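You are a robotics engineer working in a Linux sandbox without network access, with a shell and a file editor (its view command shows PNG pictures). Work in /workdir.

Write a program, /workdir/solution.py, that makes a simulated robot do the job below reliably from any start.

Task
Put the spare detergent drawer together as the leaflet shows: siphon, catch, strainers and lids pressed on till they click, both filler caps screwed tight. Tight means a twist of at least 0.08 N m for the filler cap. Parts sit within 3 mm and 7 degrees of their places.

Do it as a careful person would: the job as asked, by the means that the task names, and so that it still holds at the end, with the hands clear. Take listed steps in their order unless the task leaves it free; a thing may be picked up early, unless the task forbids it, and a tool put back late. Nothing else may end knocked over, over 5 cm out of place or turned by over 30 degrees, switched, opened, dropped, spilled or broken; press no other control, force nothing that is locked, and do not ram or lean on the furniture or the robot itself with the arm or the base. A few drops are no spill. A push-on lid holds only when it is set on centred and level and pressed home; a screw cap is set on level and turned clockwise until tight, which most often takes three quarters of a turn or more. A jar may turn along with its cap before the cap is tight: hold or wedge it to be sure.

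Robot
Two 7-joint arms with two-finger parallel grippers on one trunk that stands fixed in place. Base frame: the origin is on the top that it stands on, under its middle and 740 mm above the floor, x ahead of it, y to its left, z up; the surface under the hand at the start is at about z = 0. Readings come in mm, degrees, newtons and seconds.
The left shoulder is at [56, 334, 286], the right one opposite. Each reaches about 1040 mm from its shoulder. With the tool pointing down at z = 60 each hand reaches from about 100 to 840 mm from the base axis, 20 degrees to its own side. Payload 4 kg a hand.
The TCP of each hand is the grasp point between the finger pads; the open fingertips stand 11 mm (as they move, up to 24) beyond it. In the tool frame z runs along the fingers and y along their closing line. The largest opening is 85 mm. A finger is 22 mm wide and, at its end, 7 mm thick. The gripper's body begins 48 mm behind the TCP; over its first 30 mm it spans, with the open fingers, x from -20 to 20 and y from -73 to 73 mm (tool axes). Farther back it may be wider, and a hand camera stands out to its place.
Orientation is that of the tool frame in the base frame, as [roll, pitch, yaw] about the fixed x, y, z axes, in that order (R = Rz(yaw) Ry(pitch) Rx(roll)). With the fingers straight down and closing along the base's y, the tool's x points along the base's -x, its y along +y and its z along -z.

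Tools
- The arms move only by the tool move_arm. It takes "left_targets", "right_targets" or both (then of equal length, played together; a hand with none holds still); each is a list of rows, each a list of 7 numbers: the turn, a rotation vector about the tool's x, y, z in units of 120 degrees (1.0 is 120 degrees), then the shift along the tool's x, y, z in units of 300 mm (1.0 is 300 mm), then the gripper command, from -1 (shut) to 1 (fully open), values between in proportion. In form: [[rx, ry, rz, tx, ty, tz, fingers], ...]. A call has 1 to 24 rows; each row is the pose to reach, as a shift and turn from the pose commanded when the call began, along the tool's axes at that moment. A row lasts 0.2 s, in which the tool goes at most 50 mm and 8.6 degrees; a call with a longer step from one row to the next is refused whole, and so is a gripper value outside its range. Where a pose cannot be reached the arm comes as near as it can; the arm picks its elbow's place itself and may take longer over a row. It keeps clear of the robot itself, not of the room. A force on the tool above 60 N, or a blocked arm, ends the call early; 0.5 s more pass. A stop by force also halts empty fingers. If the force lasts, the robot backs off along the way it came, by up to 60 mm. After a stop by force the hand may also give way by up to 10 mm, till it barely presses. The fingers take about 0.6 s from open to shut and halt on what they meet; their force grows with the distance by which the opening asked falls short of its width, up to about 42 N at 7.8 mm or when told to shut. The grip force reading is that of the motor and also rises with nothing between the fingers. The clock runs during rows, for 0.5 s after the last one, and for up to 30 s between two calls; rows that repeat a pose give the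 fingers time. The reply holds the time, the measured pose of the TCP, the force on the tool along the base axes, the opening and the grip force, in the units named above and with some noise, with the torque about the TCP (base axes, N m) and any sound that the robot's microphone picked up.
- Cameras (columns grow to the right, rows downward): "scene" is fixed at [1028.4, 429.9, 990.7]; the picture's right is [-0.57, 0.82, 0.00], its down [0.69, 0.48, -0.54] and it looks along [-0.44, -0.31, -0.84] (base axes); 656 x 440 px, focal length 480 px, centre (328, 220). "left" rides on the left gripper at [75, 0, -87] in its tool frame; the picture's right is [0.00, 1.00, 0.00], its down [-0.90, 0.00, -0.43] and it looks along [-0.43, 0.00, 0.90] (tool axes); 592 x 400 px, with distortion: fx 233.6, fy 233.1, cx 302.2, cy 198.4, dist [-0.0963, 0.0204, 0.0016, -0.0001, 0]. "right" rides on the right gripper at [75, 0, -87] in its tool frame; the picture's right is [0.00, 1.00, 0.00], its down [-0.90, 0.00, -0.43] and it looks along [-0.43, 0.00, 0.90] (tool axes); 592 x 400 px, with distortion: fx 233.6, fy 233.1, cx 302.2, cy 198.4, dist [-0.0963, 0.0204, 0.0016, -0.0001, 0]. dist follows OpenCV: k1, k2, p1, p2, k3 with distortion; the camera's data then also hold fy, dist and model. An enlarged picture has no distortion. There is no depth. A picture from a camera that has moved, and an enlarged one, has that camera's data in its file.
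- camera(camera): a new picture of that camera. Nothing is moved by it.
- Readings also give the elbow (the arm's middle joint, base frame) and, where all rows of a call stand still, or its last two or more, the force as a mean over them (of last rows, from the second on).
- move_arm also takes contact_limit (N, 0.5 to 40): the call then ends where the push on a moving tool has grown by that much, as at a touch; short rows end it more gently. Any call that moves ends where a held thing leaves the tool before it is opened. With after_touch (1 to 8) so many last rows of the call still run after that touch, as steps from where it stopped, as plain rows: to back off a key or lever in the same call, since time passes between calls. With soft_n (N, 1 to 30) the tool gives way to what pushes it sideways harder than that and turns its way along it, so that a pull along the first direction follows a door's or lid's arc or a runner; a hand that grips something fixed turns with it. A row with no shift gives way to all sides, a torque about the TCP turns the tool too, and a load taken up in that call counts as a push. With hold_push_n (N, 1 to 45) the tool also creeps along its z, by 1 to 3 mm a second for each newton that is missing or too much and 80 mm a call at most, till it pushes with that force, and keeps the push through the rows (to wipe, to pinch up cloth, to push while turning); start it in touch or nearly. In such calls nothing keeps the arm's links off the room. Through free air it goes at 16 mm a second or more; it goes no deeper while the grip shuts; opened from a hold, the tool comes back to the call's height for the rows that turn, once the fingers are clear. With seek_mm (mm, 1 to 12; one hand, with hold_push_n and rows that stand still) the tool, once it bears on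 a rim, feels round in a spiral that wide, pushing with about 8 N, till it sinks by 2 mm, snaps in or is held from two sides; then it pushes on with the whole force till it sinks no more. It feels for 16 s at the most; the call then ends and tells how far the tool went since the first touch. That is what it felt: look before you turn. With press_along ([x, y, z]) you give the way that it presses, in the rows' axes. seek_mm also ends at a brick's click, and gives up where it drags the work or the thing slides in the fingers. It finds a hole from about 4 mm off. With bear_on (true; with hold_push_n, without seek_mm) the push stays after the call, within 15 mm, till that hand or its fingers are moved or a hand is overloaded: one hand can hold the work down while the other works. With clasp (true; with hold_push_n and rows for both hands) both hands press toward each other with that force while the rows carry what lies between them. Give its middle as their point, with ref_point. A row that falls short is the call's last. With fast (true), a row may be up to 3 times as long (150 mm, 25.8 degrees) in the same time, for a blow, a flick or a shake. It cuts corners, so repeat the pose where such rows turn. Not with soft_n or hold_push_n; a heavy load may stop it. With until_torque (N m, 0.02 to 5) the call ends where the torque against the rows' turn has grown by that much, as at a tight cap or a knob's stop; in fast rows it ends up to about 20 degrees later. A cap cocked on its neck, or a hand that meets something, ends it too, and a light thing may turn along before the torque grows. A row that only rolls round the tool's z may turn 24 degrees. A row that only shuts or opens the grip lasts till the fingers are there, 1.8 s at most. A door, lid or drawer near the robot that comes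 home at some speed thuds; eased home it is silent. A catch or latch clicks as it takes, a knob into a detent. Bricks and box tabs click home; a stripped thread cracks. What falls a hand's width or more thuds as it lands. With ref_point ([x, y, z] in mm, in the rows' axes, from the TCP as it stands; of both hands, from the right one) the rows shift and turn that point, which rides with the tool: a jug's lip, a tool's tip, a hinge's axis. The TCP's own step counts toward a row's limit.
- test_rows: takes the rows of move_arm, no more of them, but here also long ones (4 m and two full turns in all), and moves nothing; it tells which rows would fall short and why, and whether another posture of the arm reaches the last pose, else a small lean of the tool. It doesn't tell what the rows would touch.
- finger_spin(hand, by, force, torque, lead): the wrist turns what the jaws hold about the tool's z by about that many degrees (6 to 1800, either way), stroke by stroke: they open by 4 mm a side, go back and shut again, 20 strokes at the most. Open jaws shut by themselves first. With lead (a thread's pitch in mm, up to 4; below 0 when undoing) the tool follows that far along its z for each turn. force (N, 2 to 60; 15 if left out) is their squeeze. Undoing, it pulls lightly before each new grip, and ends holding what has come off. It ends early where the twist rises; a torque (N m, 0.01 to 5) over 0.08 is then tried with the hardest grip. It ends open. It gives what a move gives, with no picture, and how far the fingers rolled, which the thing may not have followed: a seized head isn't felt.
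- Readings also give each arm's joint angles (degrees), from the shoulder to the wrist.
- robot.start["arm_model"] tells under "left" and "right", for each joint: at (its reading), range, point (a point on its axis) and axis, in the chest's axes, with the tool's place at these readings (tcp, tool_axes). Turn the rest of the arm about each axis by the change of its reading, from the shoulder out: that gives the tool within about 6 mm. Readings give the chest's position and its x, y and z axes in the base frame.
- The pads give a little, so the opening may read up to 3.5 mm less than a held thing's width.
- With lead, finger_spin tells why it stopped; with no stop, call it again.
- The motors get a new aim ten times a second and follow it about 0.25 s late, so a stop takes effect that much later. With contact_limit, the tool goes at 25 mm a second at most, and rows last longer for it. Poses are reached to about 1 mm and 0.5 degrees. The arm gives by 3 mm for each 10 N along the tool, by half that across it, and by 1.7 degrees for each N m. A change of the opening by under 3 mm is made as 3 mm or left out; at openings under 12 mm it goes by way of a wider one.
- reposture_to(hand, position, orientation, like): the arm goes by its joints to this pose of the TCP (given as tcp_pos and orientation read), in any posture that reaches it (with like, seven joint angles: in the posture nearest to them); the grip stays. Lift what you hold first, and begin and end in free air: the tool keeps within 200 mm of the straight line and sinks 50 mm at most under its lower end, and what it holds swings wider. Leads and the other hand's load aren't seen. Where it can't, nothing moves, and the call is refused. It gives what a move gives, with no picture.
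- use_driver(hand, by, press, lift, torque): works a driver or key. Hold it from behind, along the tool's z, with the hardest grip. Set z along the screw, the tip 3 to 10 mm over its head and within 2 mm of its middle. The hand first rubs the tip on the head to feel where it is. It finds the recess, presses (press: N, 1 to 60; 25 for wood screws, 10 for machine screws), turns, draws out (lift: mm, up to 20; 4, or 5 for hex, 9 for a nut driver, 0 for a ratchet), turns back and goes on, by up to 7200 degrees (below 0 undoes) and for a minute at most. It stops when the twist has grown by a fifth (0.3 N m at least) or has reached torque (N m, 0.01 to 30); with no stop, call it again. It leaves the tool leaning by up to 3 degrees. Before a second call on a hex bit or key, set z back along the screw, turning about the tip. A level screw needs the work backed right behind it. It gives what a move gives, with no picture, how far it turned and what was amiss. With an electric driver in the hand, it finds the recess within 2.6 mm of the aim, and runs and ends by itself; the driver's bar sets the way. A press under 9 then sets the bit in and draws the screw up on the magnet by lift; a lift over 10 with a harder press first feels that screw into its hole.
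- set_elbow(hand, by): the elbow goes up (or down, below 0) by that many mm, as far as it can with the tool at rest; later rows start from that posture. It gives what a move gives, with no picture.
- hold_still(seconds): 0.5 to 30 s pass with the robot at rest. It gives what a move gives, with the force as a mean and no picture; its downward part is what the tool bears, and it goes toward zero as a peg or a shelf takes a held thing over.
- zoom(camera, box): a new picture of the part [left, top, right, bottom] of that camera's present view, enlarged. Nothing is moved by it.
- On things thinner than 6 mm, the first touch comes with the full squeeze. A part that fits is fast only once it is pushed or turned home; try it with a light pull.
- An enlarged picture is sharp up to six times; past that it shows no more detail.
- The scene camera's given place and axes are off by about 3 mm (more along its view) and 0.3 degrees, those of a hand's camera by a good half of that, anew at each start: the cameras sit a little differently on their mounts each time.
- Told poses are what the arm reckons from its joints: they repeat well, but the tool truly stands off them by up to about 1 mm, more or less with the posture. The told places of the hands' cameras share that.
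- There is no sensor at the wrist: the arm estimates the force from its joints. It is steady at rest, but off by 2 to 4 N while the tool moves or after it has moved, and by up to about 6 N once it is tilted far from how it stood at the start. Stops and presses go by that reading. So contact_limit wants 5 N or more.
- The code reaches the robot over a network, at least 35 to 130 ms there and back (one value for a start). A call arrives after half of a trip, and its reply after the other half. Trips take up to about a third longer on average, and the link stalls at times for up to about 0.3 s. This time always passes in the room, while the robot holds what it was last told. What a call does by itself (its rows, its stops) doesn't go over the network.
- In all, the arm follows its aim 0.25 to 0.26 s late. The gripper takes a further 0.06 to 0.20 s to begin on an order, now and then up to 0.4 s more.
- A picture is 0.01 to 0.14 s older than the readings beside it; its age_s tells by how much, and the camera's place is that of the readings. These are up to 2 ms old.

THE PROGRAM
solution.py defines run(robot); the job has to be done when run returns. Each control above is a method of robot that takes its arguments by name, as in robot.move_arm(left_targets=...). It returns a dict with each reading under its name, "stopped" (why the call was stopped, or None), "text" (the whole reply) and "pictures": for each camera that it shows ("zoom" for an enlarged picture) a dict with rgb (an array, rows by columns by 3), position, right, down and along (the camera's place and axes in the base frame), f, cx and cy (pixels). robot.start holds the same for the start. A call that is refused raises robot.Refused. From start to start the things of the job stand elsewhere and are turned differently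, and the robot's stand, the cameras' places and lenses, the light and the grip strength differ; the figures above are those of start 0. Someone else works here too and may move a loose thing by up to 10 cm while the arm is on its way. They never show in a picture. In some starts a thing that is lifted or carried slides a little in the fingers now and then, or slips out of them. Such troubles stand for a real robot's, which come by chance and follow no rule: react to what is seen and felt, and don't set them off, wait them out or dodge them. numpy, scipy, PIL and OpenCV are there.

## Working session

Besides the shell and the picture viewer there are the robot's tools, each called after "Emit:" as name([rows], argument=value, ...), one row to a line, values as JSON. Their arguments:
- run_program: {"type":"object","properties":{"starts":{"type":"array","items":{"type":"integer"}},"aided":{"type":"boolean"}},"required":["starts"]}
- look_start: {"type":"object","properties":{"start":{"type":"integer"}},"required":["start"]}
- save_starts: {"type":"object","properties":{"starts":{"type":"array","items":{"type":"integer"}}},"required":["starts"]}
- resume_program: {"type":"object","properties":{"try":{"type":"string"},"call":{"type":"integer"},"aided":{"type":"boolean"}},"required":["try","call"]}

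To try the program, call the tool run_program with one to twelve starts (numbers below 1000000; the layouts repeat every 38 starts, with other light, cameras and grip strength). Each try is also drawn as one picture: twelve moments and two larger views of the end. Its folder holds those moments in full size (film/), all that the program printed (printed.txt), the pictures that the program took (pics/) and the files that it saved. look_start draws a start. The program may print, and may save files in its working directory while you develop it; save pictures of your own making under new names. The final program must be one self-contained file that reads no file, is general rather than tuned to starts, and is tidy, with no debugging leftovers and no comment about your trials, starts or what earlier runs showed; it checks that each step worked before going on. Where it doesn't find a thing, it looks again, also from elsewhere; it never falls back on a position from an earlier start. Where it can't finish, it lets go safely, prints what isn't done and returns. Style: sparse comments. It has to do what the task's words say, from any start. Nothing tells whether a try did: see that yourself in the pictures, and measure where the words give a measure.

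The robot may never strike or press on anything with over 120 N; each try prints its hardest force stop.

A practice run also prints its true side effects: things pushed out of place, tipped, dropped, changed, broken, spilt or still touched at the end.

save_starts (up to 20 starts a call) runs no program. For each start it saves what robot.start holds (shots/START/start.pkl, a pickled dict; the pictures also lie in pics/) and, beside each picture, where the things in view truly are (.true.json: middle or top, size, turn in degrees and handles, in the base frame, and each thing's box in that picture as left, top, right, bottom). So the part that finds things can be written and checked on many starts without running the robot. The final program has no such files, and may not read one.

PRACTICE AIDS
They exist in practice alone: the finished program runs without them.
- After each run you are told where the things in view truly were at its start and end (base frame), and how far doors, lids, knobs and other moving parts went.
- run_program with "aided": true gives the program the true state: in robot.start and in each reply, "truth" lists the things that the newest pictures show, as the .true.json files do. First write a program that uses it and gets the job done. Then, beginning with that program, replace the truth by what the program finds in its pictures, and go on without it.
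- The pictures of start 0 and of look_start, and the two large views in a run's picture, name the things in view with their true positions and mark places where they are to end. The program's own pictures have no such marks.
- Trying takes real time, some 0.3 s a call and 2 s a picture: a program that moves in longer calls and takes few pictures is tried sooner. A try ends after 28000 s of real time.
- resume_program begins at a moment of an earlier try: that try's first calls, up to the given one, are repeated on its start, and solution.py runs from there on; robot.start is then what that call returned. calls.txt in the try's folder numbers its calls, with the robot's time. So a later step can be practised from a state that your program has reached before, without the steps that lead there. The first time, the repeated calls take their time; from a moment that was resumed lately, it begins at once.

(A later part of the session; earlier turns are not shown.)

```bash
cd /workdir; cat > /tmp/caps.py <<'E'
import sys,glob,re
for r in sorted(sum([glob.glob(f'/workdir/runs/{a}_*') for a in sys.argv[1:]],[])):
    out=[];n=0
    for l in open(r+'/log.txt'):
        if ' screw ' in l: out.append(' |')
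        m=re.search(r"finger_spin (.*?)\{.*rolled': (\d+).*strokes': (\d+)",l)
        if m: out.append(f" {m[2]}{'T' if 'twist' in m[1] else '?' if m[1].strip() else ''}/{m[3]}")
        if ' is_tight ' in l: out.append(' t'); n=1
        elif n and 'hold=15' in l: out.append('.')
        elif 'hold=1 ' in l: n=0
    print(r[-12:],''.join(out))
E
python3 /tmp/caps.py 057 056 055
```

```text
055_start505  | 180/2 180/3 146T/4 t....... 1T/2 t... | 180/3 180/3 122T/3 t....... 1T/2 t...
055_start506  | 180/2 180/3 136T/3 t....... 1T/2 t... | 180/2 180/2 144T/3 t....... 2T/2 t....
055_start507  | 180/2 180/2 142T/4 t....... 1T/2 t.... | 180/3 180/3 148T/4 t.....
055_start508  | 180/2 180/2 144T/3 t....... 1T/2 t.... | 180/2 180/2 143T/3 t....... 1T/2 t......
055_start509  | 180/2 180/2 144T/3 t....... 1T/2 t.... | 180/2 180/2 143T/3 t....... 1T/2 t....
055_start510  | 180/2 180/3 148T/4 t....... 2T/2 t... | 180/2 180/2 142T/4 t....... 1T/2 t...
055_start511  | 180/2 180/3 148T/4 t....... 1T/2 t....... 1T/2 t...... | 180/3 180/3 148T/4 t....... 2T/2 t...
055_start512  | 180/3 180/3 148T/4 t....... 1T/2 t... | 180/3 180/3 144T/4 t....... 1T/2 t....
055_start513  | 180/3 180/3 153T/4 t....... 1T/2 t.... | 180/2 180/2 144T/3 t....... 2T/2 t...
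055_start514  | 180/2 180/2 147T/4 t....... 2T/2 t.. | 180/3 180/3 136T/3 t....... 1T/2 t...
055_start515  | 180/2 180/2 142T/3 t....... 1T/2 t...... | 180/2 180/3 147T/4 t....... 2T/2 t...
055_start516  | 180/3 180/3 136T/3 t....... 1T/2 t.... | 180/2 180/3 148T/4 t....... 1T/2 t...
056_start509  | 180/3 180/3 153T/4 t....... 1T/2 t... | 180/3 180/3 145T/4 t....... 1T/2 t...
056_start517  | 180/2 180/2 144T/3 t....... 1T/2 t....... 1T/2 t... | 180/3 180/3 145T/4 t....... 2T/2 t.....
056_start518  | 180/3 180/3 154T/4 t....... 1T/2 t... | 180/2 180/3 145T/4 t.......
056_start536  | 180/2 180/2 144T/3 t....... | 180/2 180/3 142T/4 t....... 1T/2 t...
056_start545  | 180/2 180/2 142T/4 t....... 1T/2 t.... | 180/3 180/3 148T/4 t....... 1T/2 t...
056_start547  | 180/2 180/2 144T/3 t....... 1T/2 t..... | 180/2 180/3 147?/3 t....... 0?/0 t....... 0?/0 t....... 0?/0 t....... 0?/0 t....... | 2T/2 t...
056_start551  | 180/2 180/2 144T/3 t..... | 180/2 180/3 148T/4 t....... 2T/2 t...
056_start560  | 180/2 180/2 144T/3 t...... | 180/3 180/3 71T/3 t....... 2T/2 t....... 32T/2 t....... 1T/2 t....
/057_start12  | 180/3 180/3 136T/3 t....... 1T/2 t... | 103T/3 t....... 180/2 180/3 42T/2 t....... 1T/2 t....... 1T/2 t..
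/057_start20  | 180/2 180/3 136T/3 t....... 1T/2 t... | 180/4 180/2 144T/3 t....... 1T/2 t...
s/057_start3  | 180/3 180/3 148T/4 t....... | 180/3 163T/4 t....... 150T/3 t....... 2T/2 t...
```

```bash
cd /workdir; cat rs; cat dev/resume.py 2>/dev/null; grep -n "take filler cap of the softener\|insert filler cap of the softener" runs/057_start3/log.txt; python3 - <<'E'
import json,glob
f=sorted(glob.glob('/workdir/shots/3/*/*.true.json')+glob.glob('/workdir/shots/3/*.true.json'))[0]
d=json.load(open(f)); d=d if isinstance(d,list) else d.get('things',d)
print([t for t in d if 'lid' in t['name']][0])
E
```

```text
#!/bin/bash
# rs RUN_startN CALL MAXT : build for resuming
printf "_MAXT=$3\n" > /tmp/x.py; python3 dev/build.py dev/spy.py dev/e20.py dev/e16.py /tmp/x.py runs/$1/state$(printf %04d $2).pkl
281: 584.5 #489 take filler cap of the softener lid cost 5 left
287: 604.6 #504 insert filler cap of the softener lid
{'name': 'detergent tank lid', 'centre': [128.0, 144.0, 11.0], 'size': [50.0, 192.0, 22.0], 'yaw': 167.0, 'tilt': 0, 'foot_top_z': [0.0, 23.0]}
```

```bash
cd /workdir; cat dev/e16.py; cat dev/build.py; cat > dev/e24.py <<'E'
# log the softener lid's true height and every sound
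_sg2=Spy.__getattr__; _LASTZ=[None]
def sg2(self,name):
    f=_sg2(self,name)
    def g(**k):
        r=f(**k)
        if 'heard' in r or 'heard' in r.get('text','').lower(): log('  HEARD',name,r.get('heard'))
        if name=='zoom':
            z=[(t['name'][:14],t['centre'][2],t['tilt'],t['foot_top_z']) for t in r.get('truth',[]) if 'softener' in t['name'] or 'cap' in t['name'] and t['centre'][1]<60 and 'fill' in t['name']]
            if z!=_LASTZ[0]: log('  TRUE',z); _LASTZ[0]=z
        return r
    return g
Spy.__getattr__=sg2
_screw=Job.screw
def screw(self,hand,cap):
    hand.clicks-=1
    return _screw(self,hand,cap)
Job.screw=screw
_ins=Job.insert
def insert(self,part,give):
    _ins(self,part,give)
    if part.fast: raise KeyError('end')
Job.insert=insert
E
printf "_MAXT=2000\n" > /tmp/x.py; python3 dev/build.py dev/spy.py dev/e20.py dev/e24.py dev/e16.py /tmp/x.py runs/057_start3/state0504.pkl
```

```text
# resume from a state and go on till the tumbled part is in its place
def run(robot):
    job=restore(robot,STATE)
    p=[p for p in job.parts if p.tumbled and not p.fast][-1]
    try:
        while not p.fast:
            q=job.next_part(); job.persist(q,job.toward_seat,lambda:job.next_part() is not q)
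        print('OK',p.name)
    except Exception: log(traceback.format_exc()[-700:]); print('FAIL')
    pickle.dump(_ALL,open('truth.pkl','wb')); log('cpu',time.process_time())
import glob,sys,base64
src=''.join(open(f).read() for f in sorted(glob.glob('/workdir/src/*.py')))
for f in sys.argv[1:]:
    src+='\n'+(f'STATE={base64.b64encode(open(f,"rb").read())!r}\n' if f.endswith('.pkl') else open(f).read())
open('/workdir/solution.py','w').write(src); compile(src,'s','exec')
```

Emit:
resume_program(try="057_start3", call=504, aided=true)

```text
start 3: the program crashed; ended at 605 s after 0 calls; force stops 0; side effects: dose cap1 is still touched; picture: runs/058_start3/film.png
truly, at the start (base frame, mm): detergent drawer tray middle [299.0, 71.0, 23.0], turned -91.0 degrees; powder flap middle [273.0, 439.0, 32.0], turned -28.0 degrees; drawer front middle [443.0, -126.0, 37.0], turned -91.0 degrees; detergent tank middle [325.0, 245.0, 30.0], turned -114.0 degrees; softener tank middle [356.0, -163.0, 30.0], turned 17.0 degrees; siphon cap middle [224.0, -89.0, 11.0], turned -156.0 degrees; release catch middle [493.0, 320.0, 9.0], turned -21.0 degrees; strainer middle [288.0, 365.0, 9.0], turned -110.0 degrees; detergent tank lid middle [128.0, 144.0, 11.0], turned 167.0 degrees; filler cap middle [485.0, 220.0, 8.0], turned -94.0 degrees; softener tank lid middle [382.0, -373.0, 11.0], turned 166.0 degrees; filler cap middle [231.0, -216.0, 8.0], turned -36.0 degrees; leaflet middle [650.0, 45.0, 133.0], turned -90.0 degrees; catch block middle [428.0, 380.0, 9.0], turned -90.0 degrees; dish brush middle [648.0, 580.0, 20.0], turned -82.0 degrees
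truly, at the end (base frame, mm): detergent drawer tray middle [302.0, 74.0, 23.0], turned -90.0 degrees; powder flap middle [300.0, 75.0, 36.0], turned -90.0 degrees; drawer front middle [443.0, -126.0, 37.0], turned -91.0 degrees; detergent tank middle [310.0, 130.0, 34.0], turned -90.0 degrees; softener tank middle [284.0, 18.0, 34.0], turned 90.0 degrees; siphon cap middle [382.0, 18.0, 36.0], turned 30.0 degrees; release catch middle [399.0, 74.0, 45.0], turned -90.0 degrees; strainer middle [310.0, 130.0, 32.0], turned 180.0 degrees; detergent tank lid middle [310.0, 130.0, 69.0], turned 90.0 degrees; filler cap middle [310.0, 130.0, 78.0], turned 47.0 degrees; softener tank lid middle [284.0, 18.0, 71.0], turned -90.0 degrees; filler cap middle [232.0, -215.0, 108.0], turned -36.0 degrees
Traceback (most recent call last):
  File "solution.py", line 2542, in run
    p=[p for p in job.parts if p.tumbled and not p.fast][-1]
      ~~~~~~~~~~~~~~~~~~~~~~~~~~~~~~~~~~~~~~~~~~~~~~~~~~^^^^
IndexError: list index out of range
```

```bash
cd /workdir; sed -i 's/p=\[p for p in job.parts if p.tumbled and not p.fast\]\[-1\]/p=([job.next_part()]+[p for p in job.parts if p.tumbled and not p.fast])[-1]/' dev/e16.py; python3 dev/build.py dev/spy.py dev/e20.py dev/e24.py dev/e16.py /tmp/x.py runs/057_start3/state0504.pkl
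```

```text
(no output)
```

Emit:
resume_program(try="057_start3", call=504, aided=true)

```text
start 3: the program ran to its end; ended at 746 s after 67 calls; force stops 0; side effects: none; picture: runs/059_start3/film.png
truly, at the start (base frame, mm): detergent drawer tray middle [299.0, 71.0, 23.0], turned -91.0 degrees; powder flap middle [273.0, 439.0, 32.0], turned -28.0 degrees; drawer front middle [443.0, -126.0, 37.0], turned -91.0 degrees; detergent tank middle [325.0, 245.0, 30.0], turned -114.0 degrees; softener tank middle [356.0, -163.0, 30.0], turned 17.0 degrees; siphon cap middle [224.0, -89.0, 11.0], turned -156.0 degrees; release catch middle [493.0, 320.0, 9.0], turned -21.0 degrees; strainer middle [288.0, 365.0, 9.0], turned -110.0 degrees; detergent tank lid middle [128.0, 144.0, 11.0], turned 167.0 degrees; filler cap middle [485.0, 220.0, 8.0], turned -94.0 degrees; softener tank lid middle [382.0, -373.0, 11.0], turned 166.0 degrees; filler cap middle [231.0, -216.0, 8.0], turned -36.0 degrees; leaflet middle [650.0, 45.0, 133.0], turned -90.0 degrees; catch block middle [428.0, 380.0, 9.0], turned -90.0 degrees; dish brush middle [648.0, 580.0, 20.0], turned -82.0 degrees
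truly, at the end (base frame, mm): detergent drawer tray middle [310.0, 71.0, 23.0], turned -97.0 degrees; powder flap middle [308.0, 72.0, 36.0], turned -97.0 degrees; drawer front middle [443.0, -126.0, 37.0], turned -91.0 degrees; detergent tank middle [324.0, 126.0, 34.0], turned -98.0 degrees; softener tank middle [285.0, 18.0, 34.0], turned 82.0 degrees; siphon cap middle [382.0, 5.0, 36.0], turned 22.0 degrees; release catch middle [406.0, 59.0, 45.0], turned -97.0 degrees; detergent tank lid middle [324.0, 126.0, 69.0], turned 82.0 degrees; filler cap middle [324.0, 126.0, 78.0], turned 40.0 degrees; softener tank lid middle [284.0, 18.0, 69.0], turned -98.0 degrees; filler cap middle [284.0, 18.0, 78.0], turned -178.0 degrees; leaflet middle [650.0, 45.0, 133.0], turned -90.0 degrees; catch block middle [428.0, 380.0, 9.0], turned -90.0 degrees
FAIL
```

```bash
cd /workdir; r=$(ls -d runs/*_start3 | tail -1); grep -v " fit[0-9]\|hold=15" $r/log.txt | sed 's/  */ /g; s/ of the [a-z]* [a-z]*//g; s/the twist at the wrist rose to the torque asked for/TW/; s/softener //g' | cut -c1-170 | head -50
```

```text
 0.0 #504 insert filler cap
 607.7 TRUE [('tank', 34.0, 0, [4.0, 64.0]), ('tank ', 71.0, 0, [59.0, 82.0]), ('filler cap', 106.0, 0, [98.0, 114.0])]
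 610.3 #510 cont=18 off [ 0. -0. 17.6] F [ 0. -0.1 1. ] M [-0.3, 0.25, 0.21] o 33.8
 610.3 TRUE [('tank', 34.0, 0, [4.0, 64.0]), ('tank ', 71.0, 0, [59.0, 82.0]), ('filler cap', 96.0, 0, [88.0, 104.0])]
 612.0 #514 cont=18 off [ 0.2 -0.3 11.7] F [-0.7 -0.2 -1.2] M [0.02, 0.14, 0.38] o 33.8
 613.8 #515 cont=6 off [1. 0.4 6.9] F [-1.7 0.5 3.2] M [-0.11, -0.14, 0.22] o 33.8
 614.9 #516 cont=8 off [1.2 0.5 6.6] F [0. 0. 0.4] M [-0.23, 0.29, 0.18] o 33.5
 614.9 #516 screw left filler cap
 616.5 TRUE [('tank', 34.0, 0, [4.0, 64.0]), ('tank ', 71.0, 0, [59.0, 82.0]), ('filler cap', 85.0, 0, [77.0, 93.0])]
 638.1 #522 finger_spin {'fingers rolled': 180.0, 'strokes': 3}
 639.0 TRUE [('tank', 34.0, 0, [4.0, 64.0]), ('tank ', 71.0, 0, [59.0, 82.0]), ('filler cap', 83.0, 0, [75.0, 91.0])]
 659.6 #527 finger_spin {'fingers rolled': 180.0, 'strokes': 3}
 660.6 TRUE [('tank', 34.0, 0, [4.0, 64.0]), ('tank ', 71.0, 0, [59.0, 82.0]), ('filler cap', 81.0, 0, [73.0, 89.0])]
 688.9 #532 finger_spin TW {'fingers rolled': 145.0, 'strokes': 4}
 689.8 TRUE [('tank', 34.0, 0, [4.0, 64.0]), ('tank ', 71.0, 0, [59.0, 82.0]), ('filler cap', 79.0, 0, [71.0, 87.0])]
 691.3 #536 is_tight left filler cap
 702.1 #545 hold=1 off [284.8 18.9 94.5] F [ 0.9 -1.7 0.1] M [0.08, 0.42, 0.23] o 33.1
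 714.9 #547 finger_spin TW {'fingers rolled': 2.0, 'strokes': 2}
 715.8 TRUE [('tank', 34.0, 0, [4.0, 64.0]), ('tank ', 69.0, 0, [58.0, 81.0]), ('filler cap', 78.0, 0, [70.0, 86.0])]
 717.9 #551 is_tight left filler cap
 724.4 #556 hold=1 off [285.7 18.9 95.4] F [0.6 0.4 0.3] M [0.02, 0.21, 0.0] o 33.1
 726.5 #558 press_on_top left filler cap
 731.8 #561 press left
 733.8 #562 hold=12 off [284.9 19. 109.2] F [-1. 0.7 10.9] M [0.03, 0.34, 0.14] o 0.0
 735.7 #563 hold=20 off [284.9 18.8 109.1] F [-1.5 1.7 19.7] M [-0.01, 0.3, 0.21] o 0.0
 737.6 #564 hold=28 off [284.9 18.9 109. ] F [-0.7 1.2 28.2] M [0.0, 0.31, 0.23] o 0.0
 739.6 #565 hold=36 off [284.8 18.9 108.9] F [ 0.2 0.7 36.1] M [-0.06, 0.34, 0.21] o 0.0
 741.5 #566 hold=45 off [284.7 19.2 108.8] F [-0.2 -0.6 44.2] M [0.08, 0.2, 0.29] o 0.0
 745.0 #568 hold=8 off [284.9 18.8 109.3] F [ 0.7 -1.5 7.6] M [-0.1, 0.16, 0.53] o 0.0
 746.0 ~~~~~~~~~~~^^^^^^^^^^^^^^^^^^^^^^^^^^^^^^^^^^^^^^^^^^^^^^^^^^^
 File "solution.py", line 2284, in persist
 step(part, Planner(self.room, part, failures + count // 8))
 ~~~~^^^^^^^^^^^^^^^^^^^^^^^^^^^^^^^^^^^^^^^^^^^^^^^^^^^^^^^
 File "solution.py", line 2306, in toward_seat
 self.follow(part, planner.next_leg(part.carried and part.mishaps > 1))
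 ~~~~~~~~~~~^^^^^^^^^^^^^^^^^^^^^^^^^^^^^^^^^^^^^^^^^^^^^^^^^^^^^^^^^^^
 File "solution.py", line 2300, in follow
 self.insert(part, leg.give)
 ~~~~~~~~~~~^^^^^^^^^^^^^^^^
 File "solution.py", line 2536, in insert
 if part.fast: raise KeyError('end')
 ^^^^^^^^^^^^^^^^^^^^^
KeyError: 'end'

 746.0 cpu 7.345488216
```

```bash
cd /workdir; cat > dev/e25.py <<'E'
_screw2=Job.screw
def screw2(self,hand,cap):
    _screw2(self,hand,cap)
    hand.grip(37.5)
    hand.feel(shifted(hand.aim,-10*Z),2,contact_limit=6)
    self.press(hand,hand.clicks)
    hand.look(); self.rise(hand,74); hand.move(shifted(hand.T,1*Z)); hand.grip(0); hand.move(shifted(hand.T,30*Z),5); hand.look(); log('F',hand.force)
    raise KeyError('end')
Job.screw=screw2
E
python3 dev/build.py dev/spy.py dev/e20.py dev/e24.py dev/e25.py dev/e16.py /tmp/x.py runs/057_start3/state0504.pkl
```

```text
(no output)
```

Emit:
resume_program(try="057_start3", call=504, aided=true)

```text
start 3: the program ran to its end; ended at 740 s after 66 calls; force stops 0; side effects: dose cap1 is still touched; picture: runs/060_start3/film.png
truly, at the start (base frame, mm): detergent drawer tray middle [299.0, 71.0, 23.0], turned -91.0 degrees; powder flap middle [273.0, 439.0, 32.0], turned -28.0 degrees; drawer front middle [443.0, -126.0, 37.0], turned -91.0 degrees; detergent tank middle [325.0, 245.0, 30.0], turned -114.0 degrees; softener tank middle [356.0, -163.0, 30.0], turned 17.0 degrees; siphon cap middle [224.0, -89.0, 11.0], turned -156.0 degrees; release catch middle [493.0, 320.0, 9.0], turned -21.0 degrees; strainer middle [288.0, 365.0, 9.0], turned -110.0 degrees; detergent tank lid middle [128.0, 144.0, 11.0], turned 167.0 degrees; filler cap middle [485.0, 220.0, 8.0], turned -94.0 degrees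; softener tank lid middle [382.0, -373.0, 11.0], turned 166.0 degrees; filler cap middle [231.0, -216.0, 8.0], turned -36.0 degrees; leaflet middle [650.0, 45.0, 133.0], turned -90.0 degrees; catch block middle [428.0, 380.0, 9.0], turned -90.0 degrees; dish brush middle [648.0, 580.0, 20.0], turned -82.0 degrees
truly, at the end (base frame, mm): detergent drawer tray middle [311.0, 73.0, 23.0], turned -99.0 degrees; powder flap middle [309.0, 73.0, 36.0], turned -99.0 degrees; drawer front middle [443.0, -126.0, 37.0], turned -91.0 degrees; detergent tank middle [327.0, 127.0, 34.0], turned -99.0 degrees; softener tank middle [285.0, 20.0, 64.0], turned 81.0 degrees; siphon cap middle [382.0, 5.0, 36.0], turned 21.0 degrees; release catch middle [407.0, 58.0, 45.0], turned -98.0 degrees; detergent tank lid middle [327.0, 127.0, 69.0], turned 81.0 degrees; filler cap middle [327.0, 127.0, 78.0], turned 39.0 degrees; softener tank lid middle [286.0, 20.0, 100.0], turned -99.0 degrees; filler cap middle [286.0, 20.0, 108.0], turned 179.0 degrees; leaflet middle [650.0, 45.0, 133.0], turned -90.0 degrees; catch block middle [428.0, 380.0, 9.0], turned -90.0 degrees
FAIL
```

```bash
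cd /workdir; r=$(ls -d runs/*_start3 | tail -1); grep -v " fit[0-9]\|hold=15" $r/log.txt | sed 's/  */ /g; s/ of the [a-z]* [a-z]*//g; s/the twist at the wrist rose to the torque asked for/TW/; s/softener //g' | cut -c1-150 | grep "^ *[0-9]" | tail -n +10 | head -40
```

```text
 616.3 TRUE [('tank', 34.0, 0, [4.0, 64.0]), ('tank ', 71.0, 0, [59.0, 82.0]), ('filler cap', 85.0, 0, [77.0, 93.0])]
 637.4 #522 finger_spin {'fingers rolled': 180.0, 'strokes': 3}
 638.3 TRUE [('tank', 34.0, 0, [4.0, 64.0]), ('tank ', 71.0, 0, [59.0, 82.0]), ('filler cap', 83.0, 0, [75.0, 91.0])]
 659.0 #527 finger_spin {'fingers rolled': 180.0, 'strokes': 3}
 660.0 TRUE [('tank', 34.0, 0, [4.0, 64.0]), ('tank ', 71.0, 0, [59.0, 82.0]), ('filler cap', 81.0, 0, [73.0, 89.0])]
 688.5 #532 finger_spin TW {'fingers rolled': 145.0, 'strokes': 4}
 689.5 TRUE [('tank', 34.0, 0, [4.0, 64.0]), ('tank ', 71.0, 0, [59.0, 82.0]), ('filler cap', 79.0, 0, [71.0, 87.0])]
 691.0 #536 is_tight left filler cap
 702.1 #545 hold=1 off [286.3 20.1 94.2] F [-0.4 -2.4 0.4] M [0.14, 0.27, 0.16] o 33.1
 714.8 #547 finger_spin TW {'fingers rolled': 2.0, 'strokes': 2}
 715.7 TRUE [('tank', 34.0, 0, [4.0, 64.0]), ('tank ', 69.0, 0, [58.0, 81.0]), ('filler cap', 78.0, 0, [70.0, 86.0])]
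 717.8 #551 is_tight left filler cap
 726.9 #558 hold=1 off [286.7 20.7 96.3] F [-0.3 -2.2 1.5] M [0.14, 0.2, 0.19] o 33.1
 730.1 #561 press left
 732.1 #562 hold=12 off [286.7 19.1 91.5] F [ 0.6 1.5 12.1] M [-0.1, 0.33, 0.23] o 37.4
 734.0 #563 move_arm {'heard': 'snap'}
 734.0 HEARD move_arm snap
 734.0 #563 hold=20 off [286.6 19.1 91.3] F [ 0.7 1.9 20.8] M [-0.02, 0.45, 0.25] o 38.2
 735.3 #564 hold=8 off [286.3 19.4 91.7] F [1.1 0.5 7.3] M [-0.05, 0.29, 0.2] o 37.1
 740.1 TRUE [('tank', 64.0, 0, [34.0, 94.0]), ('tank ', 100.0, 0, [88.0, 111.0]), ('filler cap', 108.0, 0, [100.0, 116.0])]
 740.1 F [ 0.6 -0.5 -0.1]
 740.1 art, leg.give)
 740.1 cpu 6.439867758
```

```bash
cd /workdir; python3 - <<'E'
exec(open('/workdir/dev/sub.py').read())
J='src/i_job.py'
between(J,"    def screw(self, hand, cap):","    def insert(self, part, give):",'''    def press_lid(self, hand, cap):
        """Press a lid home again, with a fingertip on either side of its cap."""
        hand.grip(hand.held_width + PLAY)
        hand.feel(shifted(hand.aim, -10 * Z), 2, contact_limit=6)
        self.press(hand, hand.clicks)
        hand.feel(shifted(hand.aim, 5 * Z))
        self.centre_on(hand, cap)

    def screw(self, hand, cap):
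        self.let_go(hand, cap.parent)
        self.centre_on(hand, cap)
        for _ in range(10):
            reply = hand.call('finger_spin', hand=hand.name, by=180, torque=0.06, lead=3)
            self.centre_on(hand, cap)
            tight = reply['stopped'] and self.is_tight(hand, cap)
            if self.has_popped():
                self.press_lid(hand, cap)
            if tight:
                return
        raise Trouble(f'the {cap.name} does not get tight')

''')
sub(J,"if part.joint != 'loose' and self.has_popped():","if part.joint == 'click' and self.has_popped():")
E
python3 dev/build.py dev/spy.py dev/e20.py dev/e24.py dev/e16.py /tmp/x.py runs/057_start3/state0504.pkl; ./ex 057_start20 225 400 60 150; grep -A32 "insert drawer front" runs/057_start3/log.txt | grep -v " fit" | sed 's/  */ /g' | cut -c1-120 | head -50
```

```text
 275.1 TROUBLE the detergent tank does not go into its place
 277.5 #255 insert detergent tank
 332.1 TROUBLE the detergent tank does not go into its place
 334.4 #306 set_down detergent tank cost 16 left
 340.5 TROUBLE the left hand has no free way
 342.6 #310 set_down detergent tank cost 17 left
 354.8 #316 take detergent tank cost 4 left
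 358.6 scan left detergent t:LOST
 361.6 scan left detergent t:0.88
 361.6 #332 take detergent tank cost 15 left
 376.8 scan left detergent t:+0.81 d=[ 2.2 -3.9 1.3] a=69
 376.8 #344 take detergent tank cost 5 left
 394.9 scan left detergent t:+0.82 d=[-0. -0.1 0.1] a=0

 782.0 #597 insert drawer front
 782.0 #597 make_way left
 793.3 #605 cont=18 off [-0.1 0. 53.9] F [-0.5 0. 0.1] M [-0.04, -0.24, -0.11] o 11.9
 796.1 #609 cont=18 off [ 0.5 0.2 23.2] F [-1. 0.3 -0.1] M [0.02, -0.14, 0.23] o 11.9
 797.9 #610 cont=6 off [ 0.3 0.1 16.5] F [-0.9 0.4 -0.3] M [0.14, -0.05, 0.03] o 11.9
 799.5 #611 cont=8 off [0.4 0.2 6.9] F [-0.7 0.2 0.7] M [-0.16, -0.3, -0.11] o 11.9
 801.4 #612 hold=12 off [0.2 0.4 6. ] F [-0.9 -0.8 9.9] M [-0.88, -0.12, -0.21] o 11.9
 803.0 #613 hold=1 off [-0.7 0.2 6.9] F [-0.3 0. 0. ] M [-0.11, -0.36, 0.01] o 11.9
 803.0 TROUBLE the drawer front sticks on its way in
 803.0 #613 recover drawer front
 805.5 #615 insert drawer front
 810.1 #621 cont=18 off [ 1.1 0.5 53.7] F [-2.4 0.3 -0.5] M [-0.08, -0.25, -0.06] o 11.9
 812.8 #625 cont=18 off [ 0.7 -0.2 23.2] F [-0.8 1. 0.4] M [0.02, 0.04, -0.13] o 11.9
 814.5 #626 cont=6 off [ 0.4 0. 17. ] F [-1.2 0.8 0.5] M [-0.16, -0.08, -0.06] o 11.9
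 816.2 #627 cont=8 off [ 0.5 -0.1 5.4] F [-0.6 0.5 0.3] M [-0.21, -0.08, -0.18] o 11.9
 818.2 #628 hold=12 off [0.7 0.5 3.1] F [-1.1 0.4 11. ] M [-0.76, -0.17, -0.16] o 11.9
 819.7 #629 hold=1 off [ 0.2 -0.4 4.4] F [-0.7 0.6 -0.1] M [-0.09, -0.14, 0.01] o 11.9
 819.7 TROUBLE the drawer front sticks on its way in
 819.7 #629 recover drawer front
 822.2 #631 set_down drawer front cost 16 right
 833.0 #634 cont=18 off [252.6 220.7 23.9] F [-1.3 -0.6 -0.1] M [-0.09, -0.17, -0.22] o 11.9
 835.6 #635 cont=6 off [252.1 220.8 2.5] F [-1.4 0.7 2. ] M [-0.36, 0.12, -0.1] o 11.9
 837.4 #637 take drawer front cost 4 right
 839.9 scan right drawer fron:+0.71 d=[-0.5 0.5 -0. ] a=0
 849.9 #652 insert drawer front
 858.5 #659 cont=18 off [-0.4 -0.2 50.9] F [-0.7 -0.9 -0.2] M [0.13, -0.16, -0.09] o 11.9
 861.0 #663 cont=18 off [-0.2 -0.3 22.7] F [-0.7 -1.9 -0.6] M [0.18, -0.06, 0.0] o 11.9
 862.8 #664 cont=6 off [-0.5 -0. 17. ] F [-1.5 -1.3 -0.8] M [0.07, -0.22, -0.01] o 11.9
 864.3 #665 cont=8 off [-0.6 -0. 0.4] F [-1.3 -1.4 5.8] M [-0.36, -0.25, -0.28] o 11.9
 866.8 #670 withdraw
 868.6 cpu 91.679348497
```

Emit:
resume_program(try="057_start3", call=504, aided=true)

```text
start 3: the program ran to its end; ended at 738 s after 67 calls; force stops 0; side effects: none; picture: runs/061_start3/film.png
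truly, at the start (base frame, mm): detergent drawer tray middle [299.0, 71.0, 23.0], turned -91.0 degrees; powder flap middle [273.0, 439.0, 32.0], turned -28.0 degrees; drawer front middle [443.0, -126.0, 37.0], turned -91.0 degrees; detergent tank middle [325.0, 245.0, 30.0], turned -114.0 degrees; softener tank middle [356.0, -163.0, 30.0], turned 17.0 degrees; siphon cap middle [224.0, -89.0, 11.0], turned -156.0 degrees; release catch middle [493.0, 320.0, 9.0], turned -21.0 degrees; strainer middle [288.0, 365.0, 9.0], turned -110.0 degrees; detergent tank lid middle [128.0, 144.0, 11.0], turned 167.0 degrees; filler cap middle [485.0, 220.0, 8.0], turned -94.0 degrees; softener tank lid middle [382.0, -373.0, 11.0], turned 166.0 degrees; filler cap middle [231.0, -216.0, 8.0], turned -36.0 degrees; leaflet middle [650.0, 45.0, 133.0], turned -90.0 degrees; catch block middle [428.0, 380.0, 9.0], turned -90.0 degrees; dish brush middle [648.0, 580.0, 20.0], turned -82.0 degrees
truly, at the end (base frame, mm): detergent drawer tray middle [310.0, 75.0, 23.0], turned -95.0 degrees; powder flap middle [309.0, 75.0, 36.0], turned -95.0 degrees; drawer front middle [443.0, -126.0, 37.0], turned -91.0 degrees; detergent tank middle [322.0, 130.0, 34.0], turned -95.0 degrees; softener tank middle [288.0, 20.0, 34.0], turned 85.0 degrees; siphon cap middle [385.0, 12.0, 36.0], turned 25.0 degrees; release catch middle [407.0, 67.0, 45.0], turned -94.0 degrees; detergent tank lid middle [322.0, 130.0, 69.0], turned 85.0 degrees; filler cap middle [322.0, 130.0, 78.0], turned 43.0 degrees; softener tank lid middle [288.0, 20.0, 69.0], turned -95.0 degrees; filler cap middle [288.0, 20.0, 78.0], turned -176.0 degrees; leaflet middle [650.0, 45.0, 133.0], turned -90.0 degrees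; catch block middle [428.0, 380.0, 9.0], turned -90.0 degrees
FAIL
```

```bash
cd /workdir; r=$(ls -d runs/*_start3 | tail -1); grep -v " fit[0-9]\|hold=15" $r/log.txt | sed 's/  */ /g; s/ of the [a-z]* [a-z]*//g; s/the twist at the wrist rose to the torque asked for/TW/; s/softener //g' | cut -c1-130 | grep "^ *[0-9]" | tail -n +10 | head -30
```

```text
 614.7 #516 screw left filler cap
 616.4 TRUE [('tank', 34.0, 0, [4.0, 64.0]), ('tank ', 71.0, 0, [59.0, 82.0]), ('filler cap', 85.0, 0, [77.0, 93.0])]
 637.4 #522 finger_spin {'fingers rolled': 180.0, 'strokes': 3}
 638.3 TRUE [('tank', 34.0, 0, [4.0, 64.0]), ('tank ', 71.0, 0, [59.0, 82.0]), ('filler cap', 83.0, 0, [75.0, 91.0])]
 642.3 #528 press left
 644.2 #529 hold=12 off [285.8 17.5 92.7] F [-1.3 0.3 13.2] M [-0.12, 0.04, 0.18] o 37.4
 646.2 #530 move_arm {'heard': 'snap'}
 646.2 HEARD move_arm snap
 646.2 #530 hold=20 off [285.5 18.1 91.6] F [-2.3 0. 19.2] M [0.07, 0.23, 0.19] o 38.2
 647.5 #531 hold=8 off [285.5 17.8 91.8] F [-0.4 0.1 7.8] M [-0.1, 0.04, 0.16] o 37.4
 649.3 TRUE [('tank', 34.0, 0, [4.0, 64.0]), ('tank ', 69.0, 0, [58.0, 81.0]), ('filler cap', 82.0, 0, [74.0, 90.0])]
 670.0 #537 finger_spin {'fingers rolled': 180.0, 'strokes': 3}
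 670.9 TRUE [('tank', 34.0, 0, [4.0, 64.0]), ('tank ', 69.0, 0, [58.0, 81.0]), ('filler cap', 80.0, 0, [72.0, 88.0])]
 699.2 #542 finger_spin TW {'fingers rolled': 145.0, 'strokes': 4}
 700.2 TRUE [('tank', 34.0, 0, [4.0, 64.0]), ('tank ', 69.0, 0, [58.0, 81.0]), ('filler cap', 78.0, 0, [70.0, 86.0])]
 701.7 #546 is_tight left filler cap
 712.3 #555 hold=1 off [289.1 21.5 96.1] F [ 0.4 -1.4 2.4] M [0.13, 0.2, 0.19] o 33.1
 725.2 #557 finger_spin TW {'fingers rolled': 2.0, 'strokes': 2}
 728.2 #561 is_tight left filler cap
 735.6 #567 hold=1 off [288.9 21.1 95.7] F [-0.4 0.4 0.2] M [-0.18, 0.13, 0.37] o 33.1
 737.9 ~~~~~~~~~~~^^^^^^^^^^^^^^^^^^^^^^^^^^^^^^^^^^^^^^^^^^^^^^^^^^^
 737.9 cpu 7.762497267
```

```bash
cd /workdir; awk '/take detergent tank/{f=1} f' runs/057_start20/log.txt | head -34 | sed 's/  */ /g' | cut -c1-140;  awk '$1>275 && $1<362' runs/057_start20/log.txt | grep -v "cont=6" | sed 's/  */ /g' | cut -c1-140 | head -40
```

```text
 191.5 #182 take detergent tank cost 15 left
 191.5 #182 make_way right
 201.7 scan left detergent t:+0.79 d=[ 0.8 -0. 0. ] a=180
 201.7 #190 take detergent tank cost 6 left
 205.8 scan left detergent t:+0.80 d=[-0.8 1.1 -0. ] a=0
 211.1 fit47 low s=0.52 w=0.25 d=[-6. 4.8 -0.1]
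 216.6 fit48 check_load detergent tank s=0.51 n=0.33 d=[-0.2 -0.1 -0.1] r=[0.7 0. -0.1]
 216.6 fit49 check_load detergent tank s=0.55 n=0.35 d=[0.1 -0.5 -0.9] r=[0.4 -0.6 -0. ]
 216.6 #204 insert detergent tank
 219.7 fit50 check_load detergent tank s=0.48 n=0.33 d=[0.1 -0.2 -0. ] r=[0.2 0.4 -0.1]
 219.7 fit51 check_load detergent tank s=0.45 n=0.35 d=[-0.5 -0.2 -0.5] r=[0.4 2.5 0.7]
 219.7 fit52 check_load detergent tank s=0.51 n=0.35 d=[3.9 0. -0.5] r=[0.6 0.1 -0. ]
 219.7 fit53 check_drawer s=0.64 n=1.46 d=[-0.2 -2.1 -0.4] r=[0.1 0.1 -0.2]
 223.5 #210 cont=18 off [ 0.2 -0.4 50.4] F [ 1.6 0.4 -0.7] M [-0.1, 0.41, 0.07] o 49.9
 223.5 fit54 check_load detergent tank s=0.48 n=0.33 d=[-0.5 -0.2 -0. ] r=[0.2 0.4 -0.1]
 223.5 fit55 check_load detergent tank s=0.50 n=0.33 d=[0.2 -0.1 -0.8] r=[0.6 -0.2 -0. ]
 223.5 fit56 check_load detergent tank s=0.52 n=0.34 d=[6.9 0.2 -0.7] r=[0.6 0. -0. ]
 223.5 fit57 check_drawer s=0.66 n=1.41 d=[-0. -0.1 -0.6] r=[0.1 0.1 -0. ]
 225.2 #214 cont=18 off [ 0.2 -0.6 43.5] F [ 0.6 -0.5 -0.6] M [-0.03, 0.02, 0.12] o 49.9
 226.9 #215 cont=6 off [ 0.6 -0. 40.9] F [-0.3 0.3 0.3] M [-0.1, -0.08, 0.3] o 49.9
 229.6 #217 cont=6 off [-0.7 0.7 40.8] F [-0.2 0.7 0.5] M [-0.24, -0.15, -0.06] o 49.9
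 232.1 #219 cont=6 off [-0.3 -1.2 41.3] F [0.6 1.3 0.5] M [-0.24, 0.14, 0.13] o 49.9
 234.8 #221 cont=6 off [-0.1 0.3 40.8] F [-0.6 1.8 -0.3] M [-0.36, 0.06, 0.06] o 49.9
 237.4 #223 cont=6 off [ 0.6 -2. 41.4] F [-0.2 0. 0.2] M [0.07, 0.08, -0.11] o 49.9
 239.8 #225 cont=6 off [ 0.1 1.5 41.1] F [ 0. -0.2 0.3] M [-0.12, 0.07, -0.17] o 49.9
 242.3 #227 cont=6 off [-0.1 -0.8 40.9] F [ 0.7 -0.2 -0.1] M [0.02, 0.03, -0.06] o 49.9
 244.8 #229 cont=6 off [ 0.8 1.2 41.2] F [0.3 0.3 0.9] M [-0.23, -0.11, 0.0] o 49.9
 247.4 #231 cont=6 off [-1.1 -1.3 40.8] F [1.5 0.9 0.4] M [-0.2, 0.17, -0.02] o 49.9
 249.8 #233 cont=6 off [ 0.6 -0.5 41.3] F [-0.5 0.3 0. ] M [-0.15, -0.07, -0.1] o 49.9
 252.3 #235 cont=6 off [-0.7 -0.1 40.8] F [ 0. -0.3 -0.1] M [-0.07, 0.01, -0.07] o 49.9
 254.8 #237 cont=6 off [-1.3 1.5 41.1] F [0. 0.2 0.2] M [-0.11, 0.0, -0.04] o 49.9
 257.2 #239 cont=6 off [ 1.5 -1.6 41.7] F [ 0.6 -0.6 -1. ] M [-0.03, 0.32, -0.12] o 49.9
 259.7 #241 cont=6 off [ 0.6 0.2 40.7] F [ 0.3 -0.5 -0.9] M [-0.06, 0.14, -0.13] o 49.9
 262.2 #243 cont=6 off [-0.5 -1.7 40.8] F [-0.3 0.3 1.3] M [-0.01, 0.17, 0.04] o 49.9
 275.1 TROUBLE the detergent tank does not go into its place
 275.1 #253 recover detergent tank
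 277.5 #255 insert detergent tank
 278.4 fit58 check_load detergent tank s=0.47 n=0.33 d=[-0.1 -0.2 -0. ] r=[0.2 0.4 -0.1]
 278.4 fit59 check_load detergent tank s=0.46 n=0.35 d=[0.1 -0.1 -0.8] r=[0.3 2.3 0.7]
 278.4 fit60 check_load detergent tank s=0.46 n=0.35 d=[-0.9 -0.2 -0.9] r=[0.3 2.1 0.7]
 278.4 fit61 check_drawer s=0.65 n=1.52 d=[0.1 -0. -0.4] r=[0.1 0. 0. ]
 282.2 #261 cont=18 off [-0.4 -0.5 50.9] F [-0.4 -0.4 -0.8] M [-0.05, -0.06, -0.06] o 49.9
 282.2 fit62 check_load detergent tank s=0.47 n=0.33 d=[0.2 -0.2 -0.1] r=[0.1 0.2 -0.1]
 282.2 fit63 check_load detergent tank s=0.50 n=0.32 d=[-0.4 -0.2 -0.9] r=[0.4 -0.5 -0.1]
 282.2 fit64 check_drawer s=0.65 n=1.42 d=[0.3 0.1 -0.6] r=[0.1 0.1 -0.1]
 283.7 #265 cont=18 off [-0. -0. 43.6] F [ 0.4 0.4 -0.2] M [-0.1, 0.17, 0.0] o 49.9
 332.1 TROUBLE the detergent tank does not go into its place
 332.1 #304 recover detergent tank
 334.4 #306 set_down detergent tank cost 16 left
 334.4 #306 make_way right
 336.8 #307 make_way left
 339.2 #308 make_way right
 340.5 TROUBLE the left hand has no free way
 340.5 #309 recover detergent tank
 342.6 #310 set_down detergent tank cost 17 left
 350.6 #312 cont=18 off [ 109.5 -224.5 24.1] F [-2.8 -0.6 7.2] M [-0.1, -0.74, 0.07] o 49.9
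 351.4 #313 cont=18 off [ 110.4 -225.1 21.9] F [-2.3 -1.8 7.6] M [-0.25, -0.73, -0.07] o 49.9
 354.8 #316 take detergent tank cost 4 left
 358.6 scan left detergent t:LOST
 358.6 #321 search
 361.6 scan left detergent t:0.88
 361.6 #332 take detergent tank cost 15 left
```

```bash
cd /workdir; python3 - <<'E'
import cv2,numpy as np
R='runs/057_start20/'
ims=[cv2.imread(R+f'fit{n:03d}.jpg') for n in (47,48,54,56)]
ims=[cv2.resize(i,(592,399)) for i in ims]
cv2.imwrite('/tmp/m.png',np.vstack([np.hstack(ims[i:i+2]) for i in (0,2)]))
E
grep -h " low s=" runs/05[256]_*/log.txt runs/04[34]_*/log.txt | sed 's/.*d=\[//; s/\]//' | awk '{d=sqrt($1*$1+$2*$2); printf "%d\n", d}' | sort -n | uniq -c | awk '{printf "%s:%s ",$2,$1}'
```

```text
0:725 1:24 2:2 3:2 4:2 5:4 6:1 7:2 8:2 9:2 10:1 
```

View /tmp/m.png

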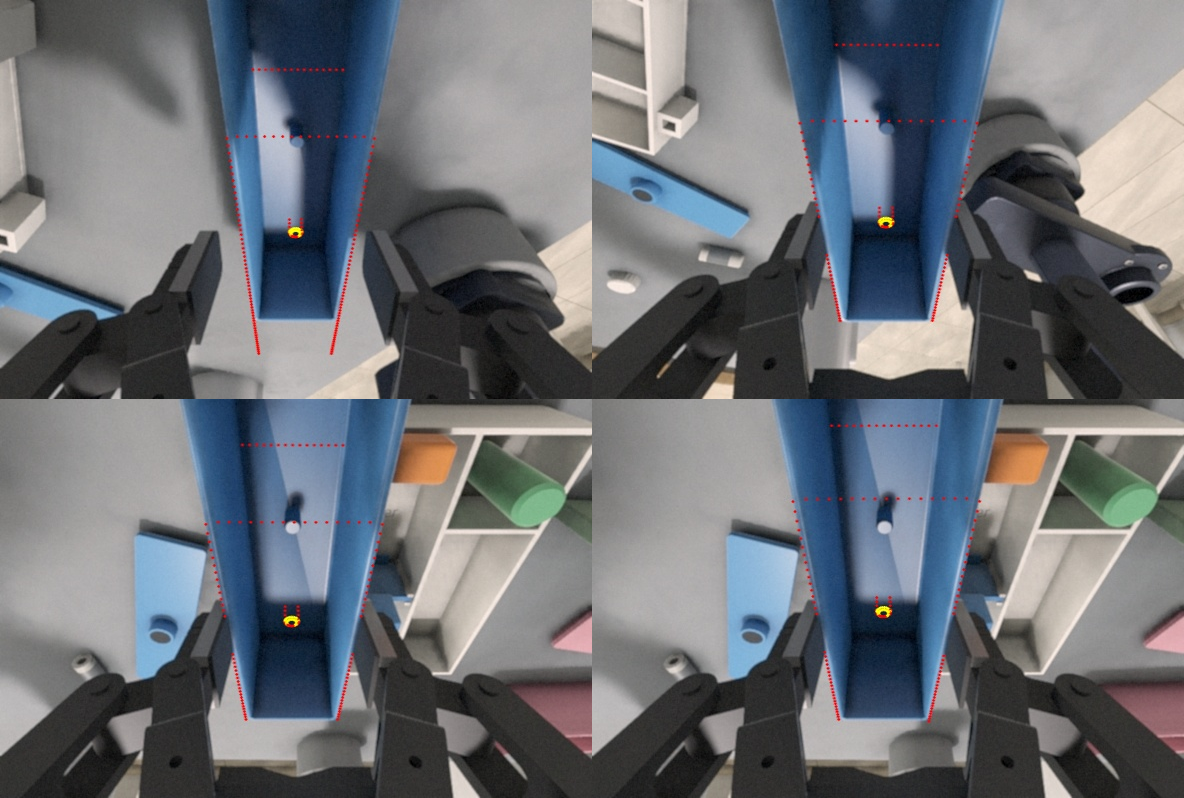

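```bash
cd /workdir; python3 - <<'E'
import glob,re,collections,numpy as np
D=collections.defaultdict(list)
for f in glob.glob('runs/05[2567]_*/log.txt')+glob.glob('runs/04[34]_*/log.txt'):
    L=open(f).read().split('\n'); cur=None; sw=None
    for n,l in enumerate(L):
        m=re.search(r'#\d+ take (.*?) cost',l)
        if m: cur=m[1].split(' of ')[0].replace('detergent ','').replace('softener ',''); sw=None
        m=re.search(r'scan \w+ .*?:\+(\d\.\d+) d',l)
        if m: sw=float(m[1])
        m=re.search(r'low s=(\S+) w=(\S+) d=\[(.*?)\]',l)
        if m and sw:
            d=np.linalg.norm([float(x) for x in m[3].split()][:2]); nxt=next((x for x in L[n+1:] if 'TROUBLE' in x or re.search(r'#\d+ (take|insert|hand_over|set_down)',x)),'')
            D[cur].append((float(m[1]),float(m[2]),float(m[2])/sw,d,f[5:17],'gone' if 'no longer' in nxt else 'retake' if ' take ' in nxt else 'T' if 'TROUBLE' in nxt else ''))
for k,v in D.items():
    A=np.array([x[:4] for x in v if not x[5] and x[3]<2])
    print(k,len(A),'s',np.percentile(A[:,0],[0,5,50]).round(2),'ratio',np.percentile(A[:,2],[0,3,10,50]).round(2))
    print('    ',[(x[0],round(x[2],2),round(x[3]),x[5]) for x in v if x[3]>=2 and x[5]!='gone'])
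E
```

```text
powder flap 63 s [0.49 0.55 0.73] ratio [0.54 0.87 0.89 0.97]
     []
release catch 65 s [0.69 0.72 0.82] ratio [0.58 0.82 0.9  1.  ]
     []
siphon cap 61 s [0.71 0.73 0.8 ] ratio [0.69 0.82 0.91 0.97]
     []
tank 115 s [0.72 0.79 0.87] ratio [0.72 0.89 0.93 0.99]
     [(0.87, 0.93, 3, ''), (0.52, 0.31, 8, '')]
strainer 137 s [0.49 0.54 0.61] ratio [0.05 0.45 0.61 0.87]
     []
lid 117 s [0.48 0.52 0.6 ] ratio [0.65 0.68 0.71 0.86]
     []
filler cap 144 s [0.34 0.5  0.57] ratio [0.4  0.53 0.64 0.89]
     []
drawer front 67 s [0.63 0.67 0.73] ratio [0.61 0.79 0.87 0.97]
     []
```

```bash
cd /workdir; export OPENBLAS_NUM_THREADS=1; sed -n '/^class Thing/,/^def the_things/p' src/b_parts.py
```

```text
class Thing:
    """A thing in the room. Its pose is kept relative to what bears it: a hand, another thing or the table.

    A part goes entry mm deep into its seat on its parent, and finds the way in from play mm aside.
    """

    def __init__(self, name, kind, parent=None, seat=(0, 0, 0), entry=0.0, play=(0, 0), joint='loose'):
        self.name, self.kind, self.shape = name, kind, kind.shape
        self.parent, self.seat, self.entry, self.play, self.joint = parent, pose(p=seat), entry, play, joint
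        self.is_pourable = kind.is_small and joint != 'screw'  # the tanks stay in once their lids are on
        self.base = self.local = self.gripped = self.sure = self.last_seen = self.content = None
        self.fast, self.tumbled, self.trust, self.mishaps = False, False, 0.0, 0
        self.glimpses = []  # views of it since it last moved, each with the place where it was seen
        self.looks, self.hideouts = 0, []  # since it fell: how often it was looked for, and what it may lie in

    @property
    def T(self):
        return self.local if self.base is None else self.base.T @ self.local

    @property
    def known(self):
        return self.local is not None and (not isinstance(self.base, Thing) or self.base.known)

    @property
    def carried(self):
        return self.base.carried if isinstance(self.base, Thing) else self.base is not None

    @property
    def middle(self):
        return apply(self.T, self.shape.middle)

    @property
    def home(self):
        """Where the thing belongs in the finished drawer."""
        return self.T if self.parent is None else self.parent.home @ self.seat

    @property
    def offset(self):
        """Where the part's foot is, seen from its seat."""
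        return (inverse(self.home) @ self.T)[:3, 3]

    def distance(self, point):
        """How far a point lies from the thing, seen from above."""
        local = apply(inverse(self.T), point)
        return np.linalg.norm((local - np.clip(local, self.shape.low, self.shape.high))[:2])

    def encloses(self, point):
        local = apply(inverse(self.T), point)
        return (self.shape.low < local).all() and (local < self.shape.high).all()

    def put(self, T, base=None):
        self.base, self.local = base, T if base is None else inverse(base.T) @ T

    def forget(self):
        if self.known and (self.trust > SURE or self.last_seen is None):
            self.last_seen = self.middle
        self.base = self.local = None
        self.fast, self.trust = False, 0.0


def the_things():
```

```bash
cd /workdir; export OPENBLAS_NUM_THREADS=1; python3 - <<'E'
exec(open('/workdir/dev/sub.py').read())
J='src/i_job.py'
sub('src/b_parts.py',"""        self.fast, self.tumbled, self.trust, self.mishaps = False, False, 0.0, 0
""","""        self.fast, self.tumbled, self.mishaps = False, False, 0
        self.worth = self.trust = 0.0  # how well the last view showed it, and all views since it last moved
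""")
sub('src/h_sight.py',"thing.trust = before + found.worth","thing.worth, thing.trust = found.worth, before + found.worth")
between(J,"""        if part.base is None and part is not self.tray:
            self.scan(hand, hand.look(), [part])
        if not part.known or not hand.is_at(tool(rise), 10):""","        part.put(found.T)\n        if not hand.is_at(tool(height), 15)","""        for again in (False, True):  # twice if the looks from above and from close by disagree
            if part.base is None and part is not self.tray:
                self.scan(hand, hand.look(), [part])
            if not part.known or not hand.is_at(tool(rise), 10):
                return
            hand.move(tool(rise))
            height = self.free_height(hand, tool(), rise)
            hand.approach(tool(height))
            found = self.identify(part, [hand.look(around(part.shape, part.T, 12))], part.T, 0.6)
            if found.worth < 0.15 and found.score < self.SHARP:
                raise Trouble(f'the {part.name} is no longer where it was')
            stayed = np.linalg.norm(apply(found.T, part.shape.middle) - part.middle) < 2.5
            if again or stayed and (part.kind.is_small or found.worth > 0.75 * part.worth):
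                break
            hand.move(tool(rise))
""")
E
sed -n '/    def take(self, part, leg)/,/def roomier/p' src/i_job.py | tail -18; python3 dev/build.py dev/spy.py dev/e9.py;  rm -rf /tmp/src_062; cp -r src /tmp/src_062; (for s in 2 3 ; do echo $s; done | xargs -P2 -n1 timeout 300 python3 dev/fuzz.py 2>&1 | cut -c1-230)
```

```text
                raise Trouble(f'the {part.name} is no longer where it was')
            stayed = np.linalg.norm(apply(found.T, part.shape.middle) - part.middle) < 2.5
            if again or stayed and (part.kind.is_small or found.worth > 0.75 * part.worth):
                break
            hand.move(tool(rise))
        part.put(found.T)
        if not hand.is_at(tool(height), 15):
            return self.rise(hand)
        hand.approach(tool(height))
        if gripper_boxes(width).at(tool()).gap(self.room.obstacles(part))[0] < -0.5:
            hand.grip(width + 2 * LEAST_PLAY)
        part.glimpses = []
        hand.move(tool(), contact_limit=12)
        self.close_on(hand, part, width, hand.T[2, :3])
        self.rise(hand)
        self.check_load(hand)

    def roomier_place(self, part, planner):
2 FAIL 623 ['Stopped: the fingers closed to 24 mm on the filler cap of the detergent lid.'] {'filler cap: the filler cap of the detergent lid has come off': 2, 'filler cap: the right hand did not arrive: out of reach': 1, 'filler 
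3 FAIL 653 ['Stopped: the fingers closed to 24 mm on the filler cap of the detergent lid.'] {'release catch: the right hand did not arrive: out of reach': 2, 'release catch: the left hand did not arrive: out of reach': 1, 'filler 
```

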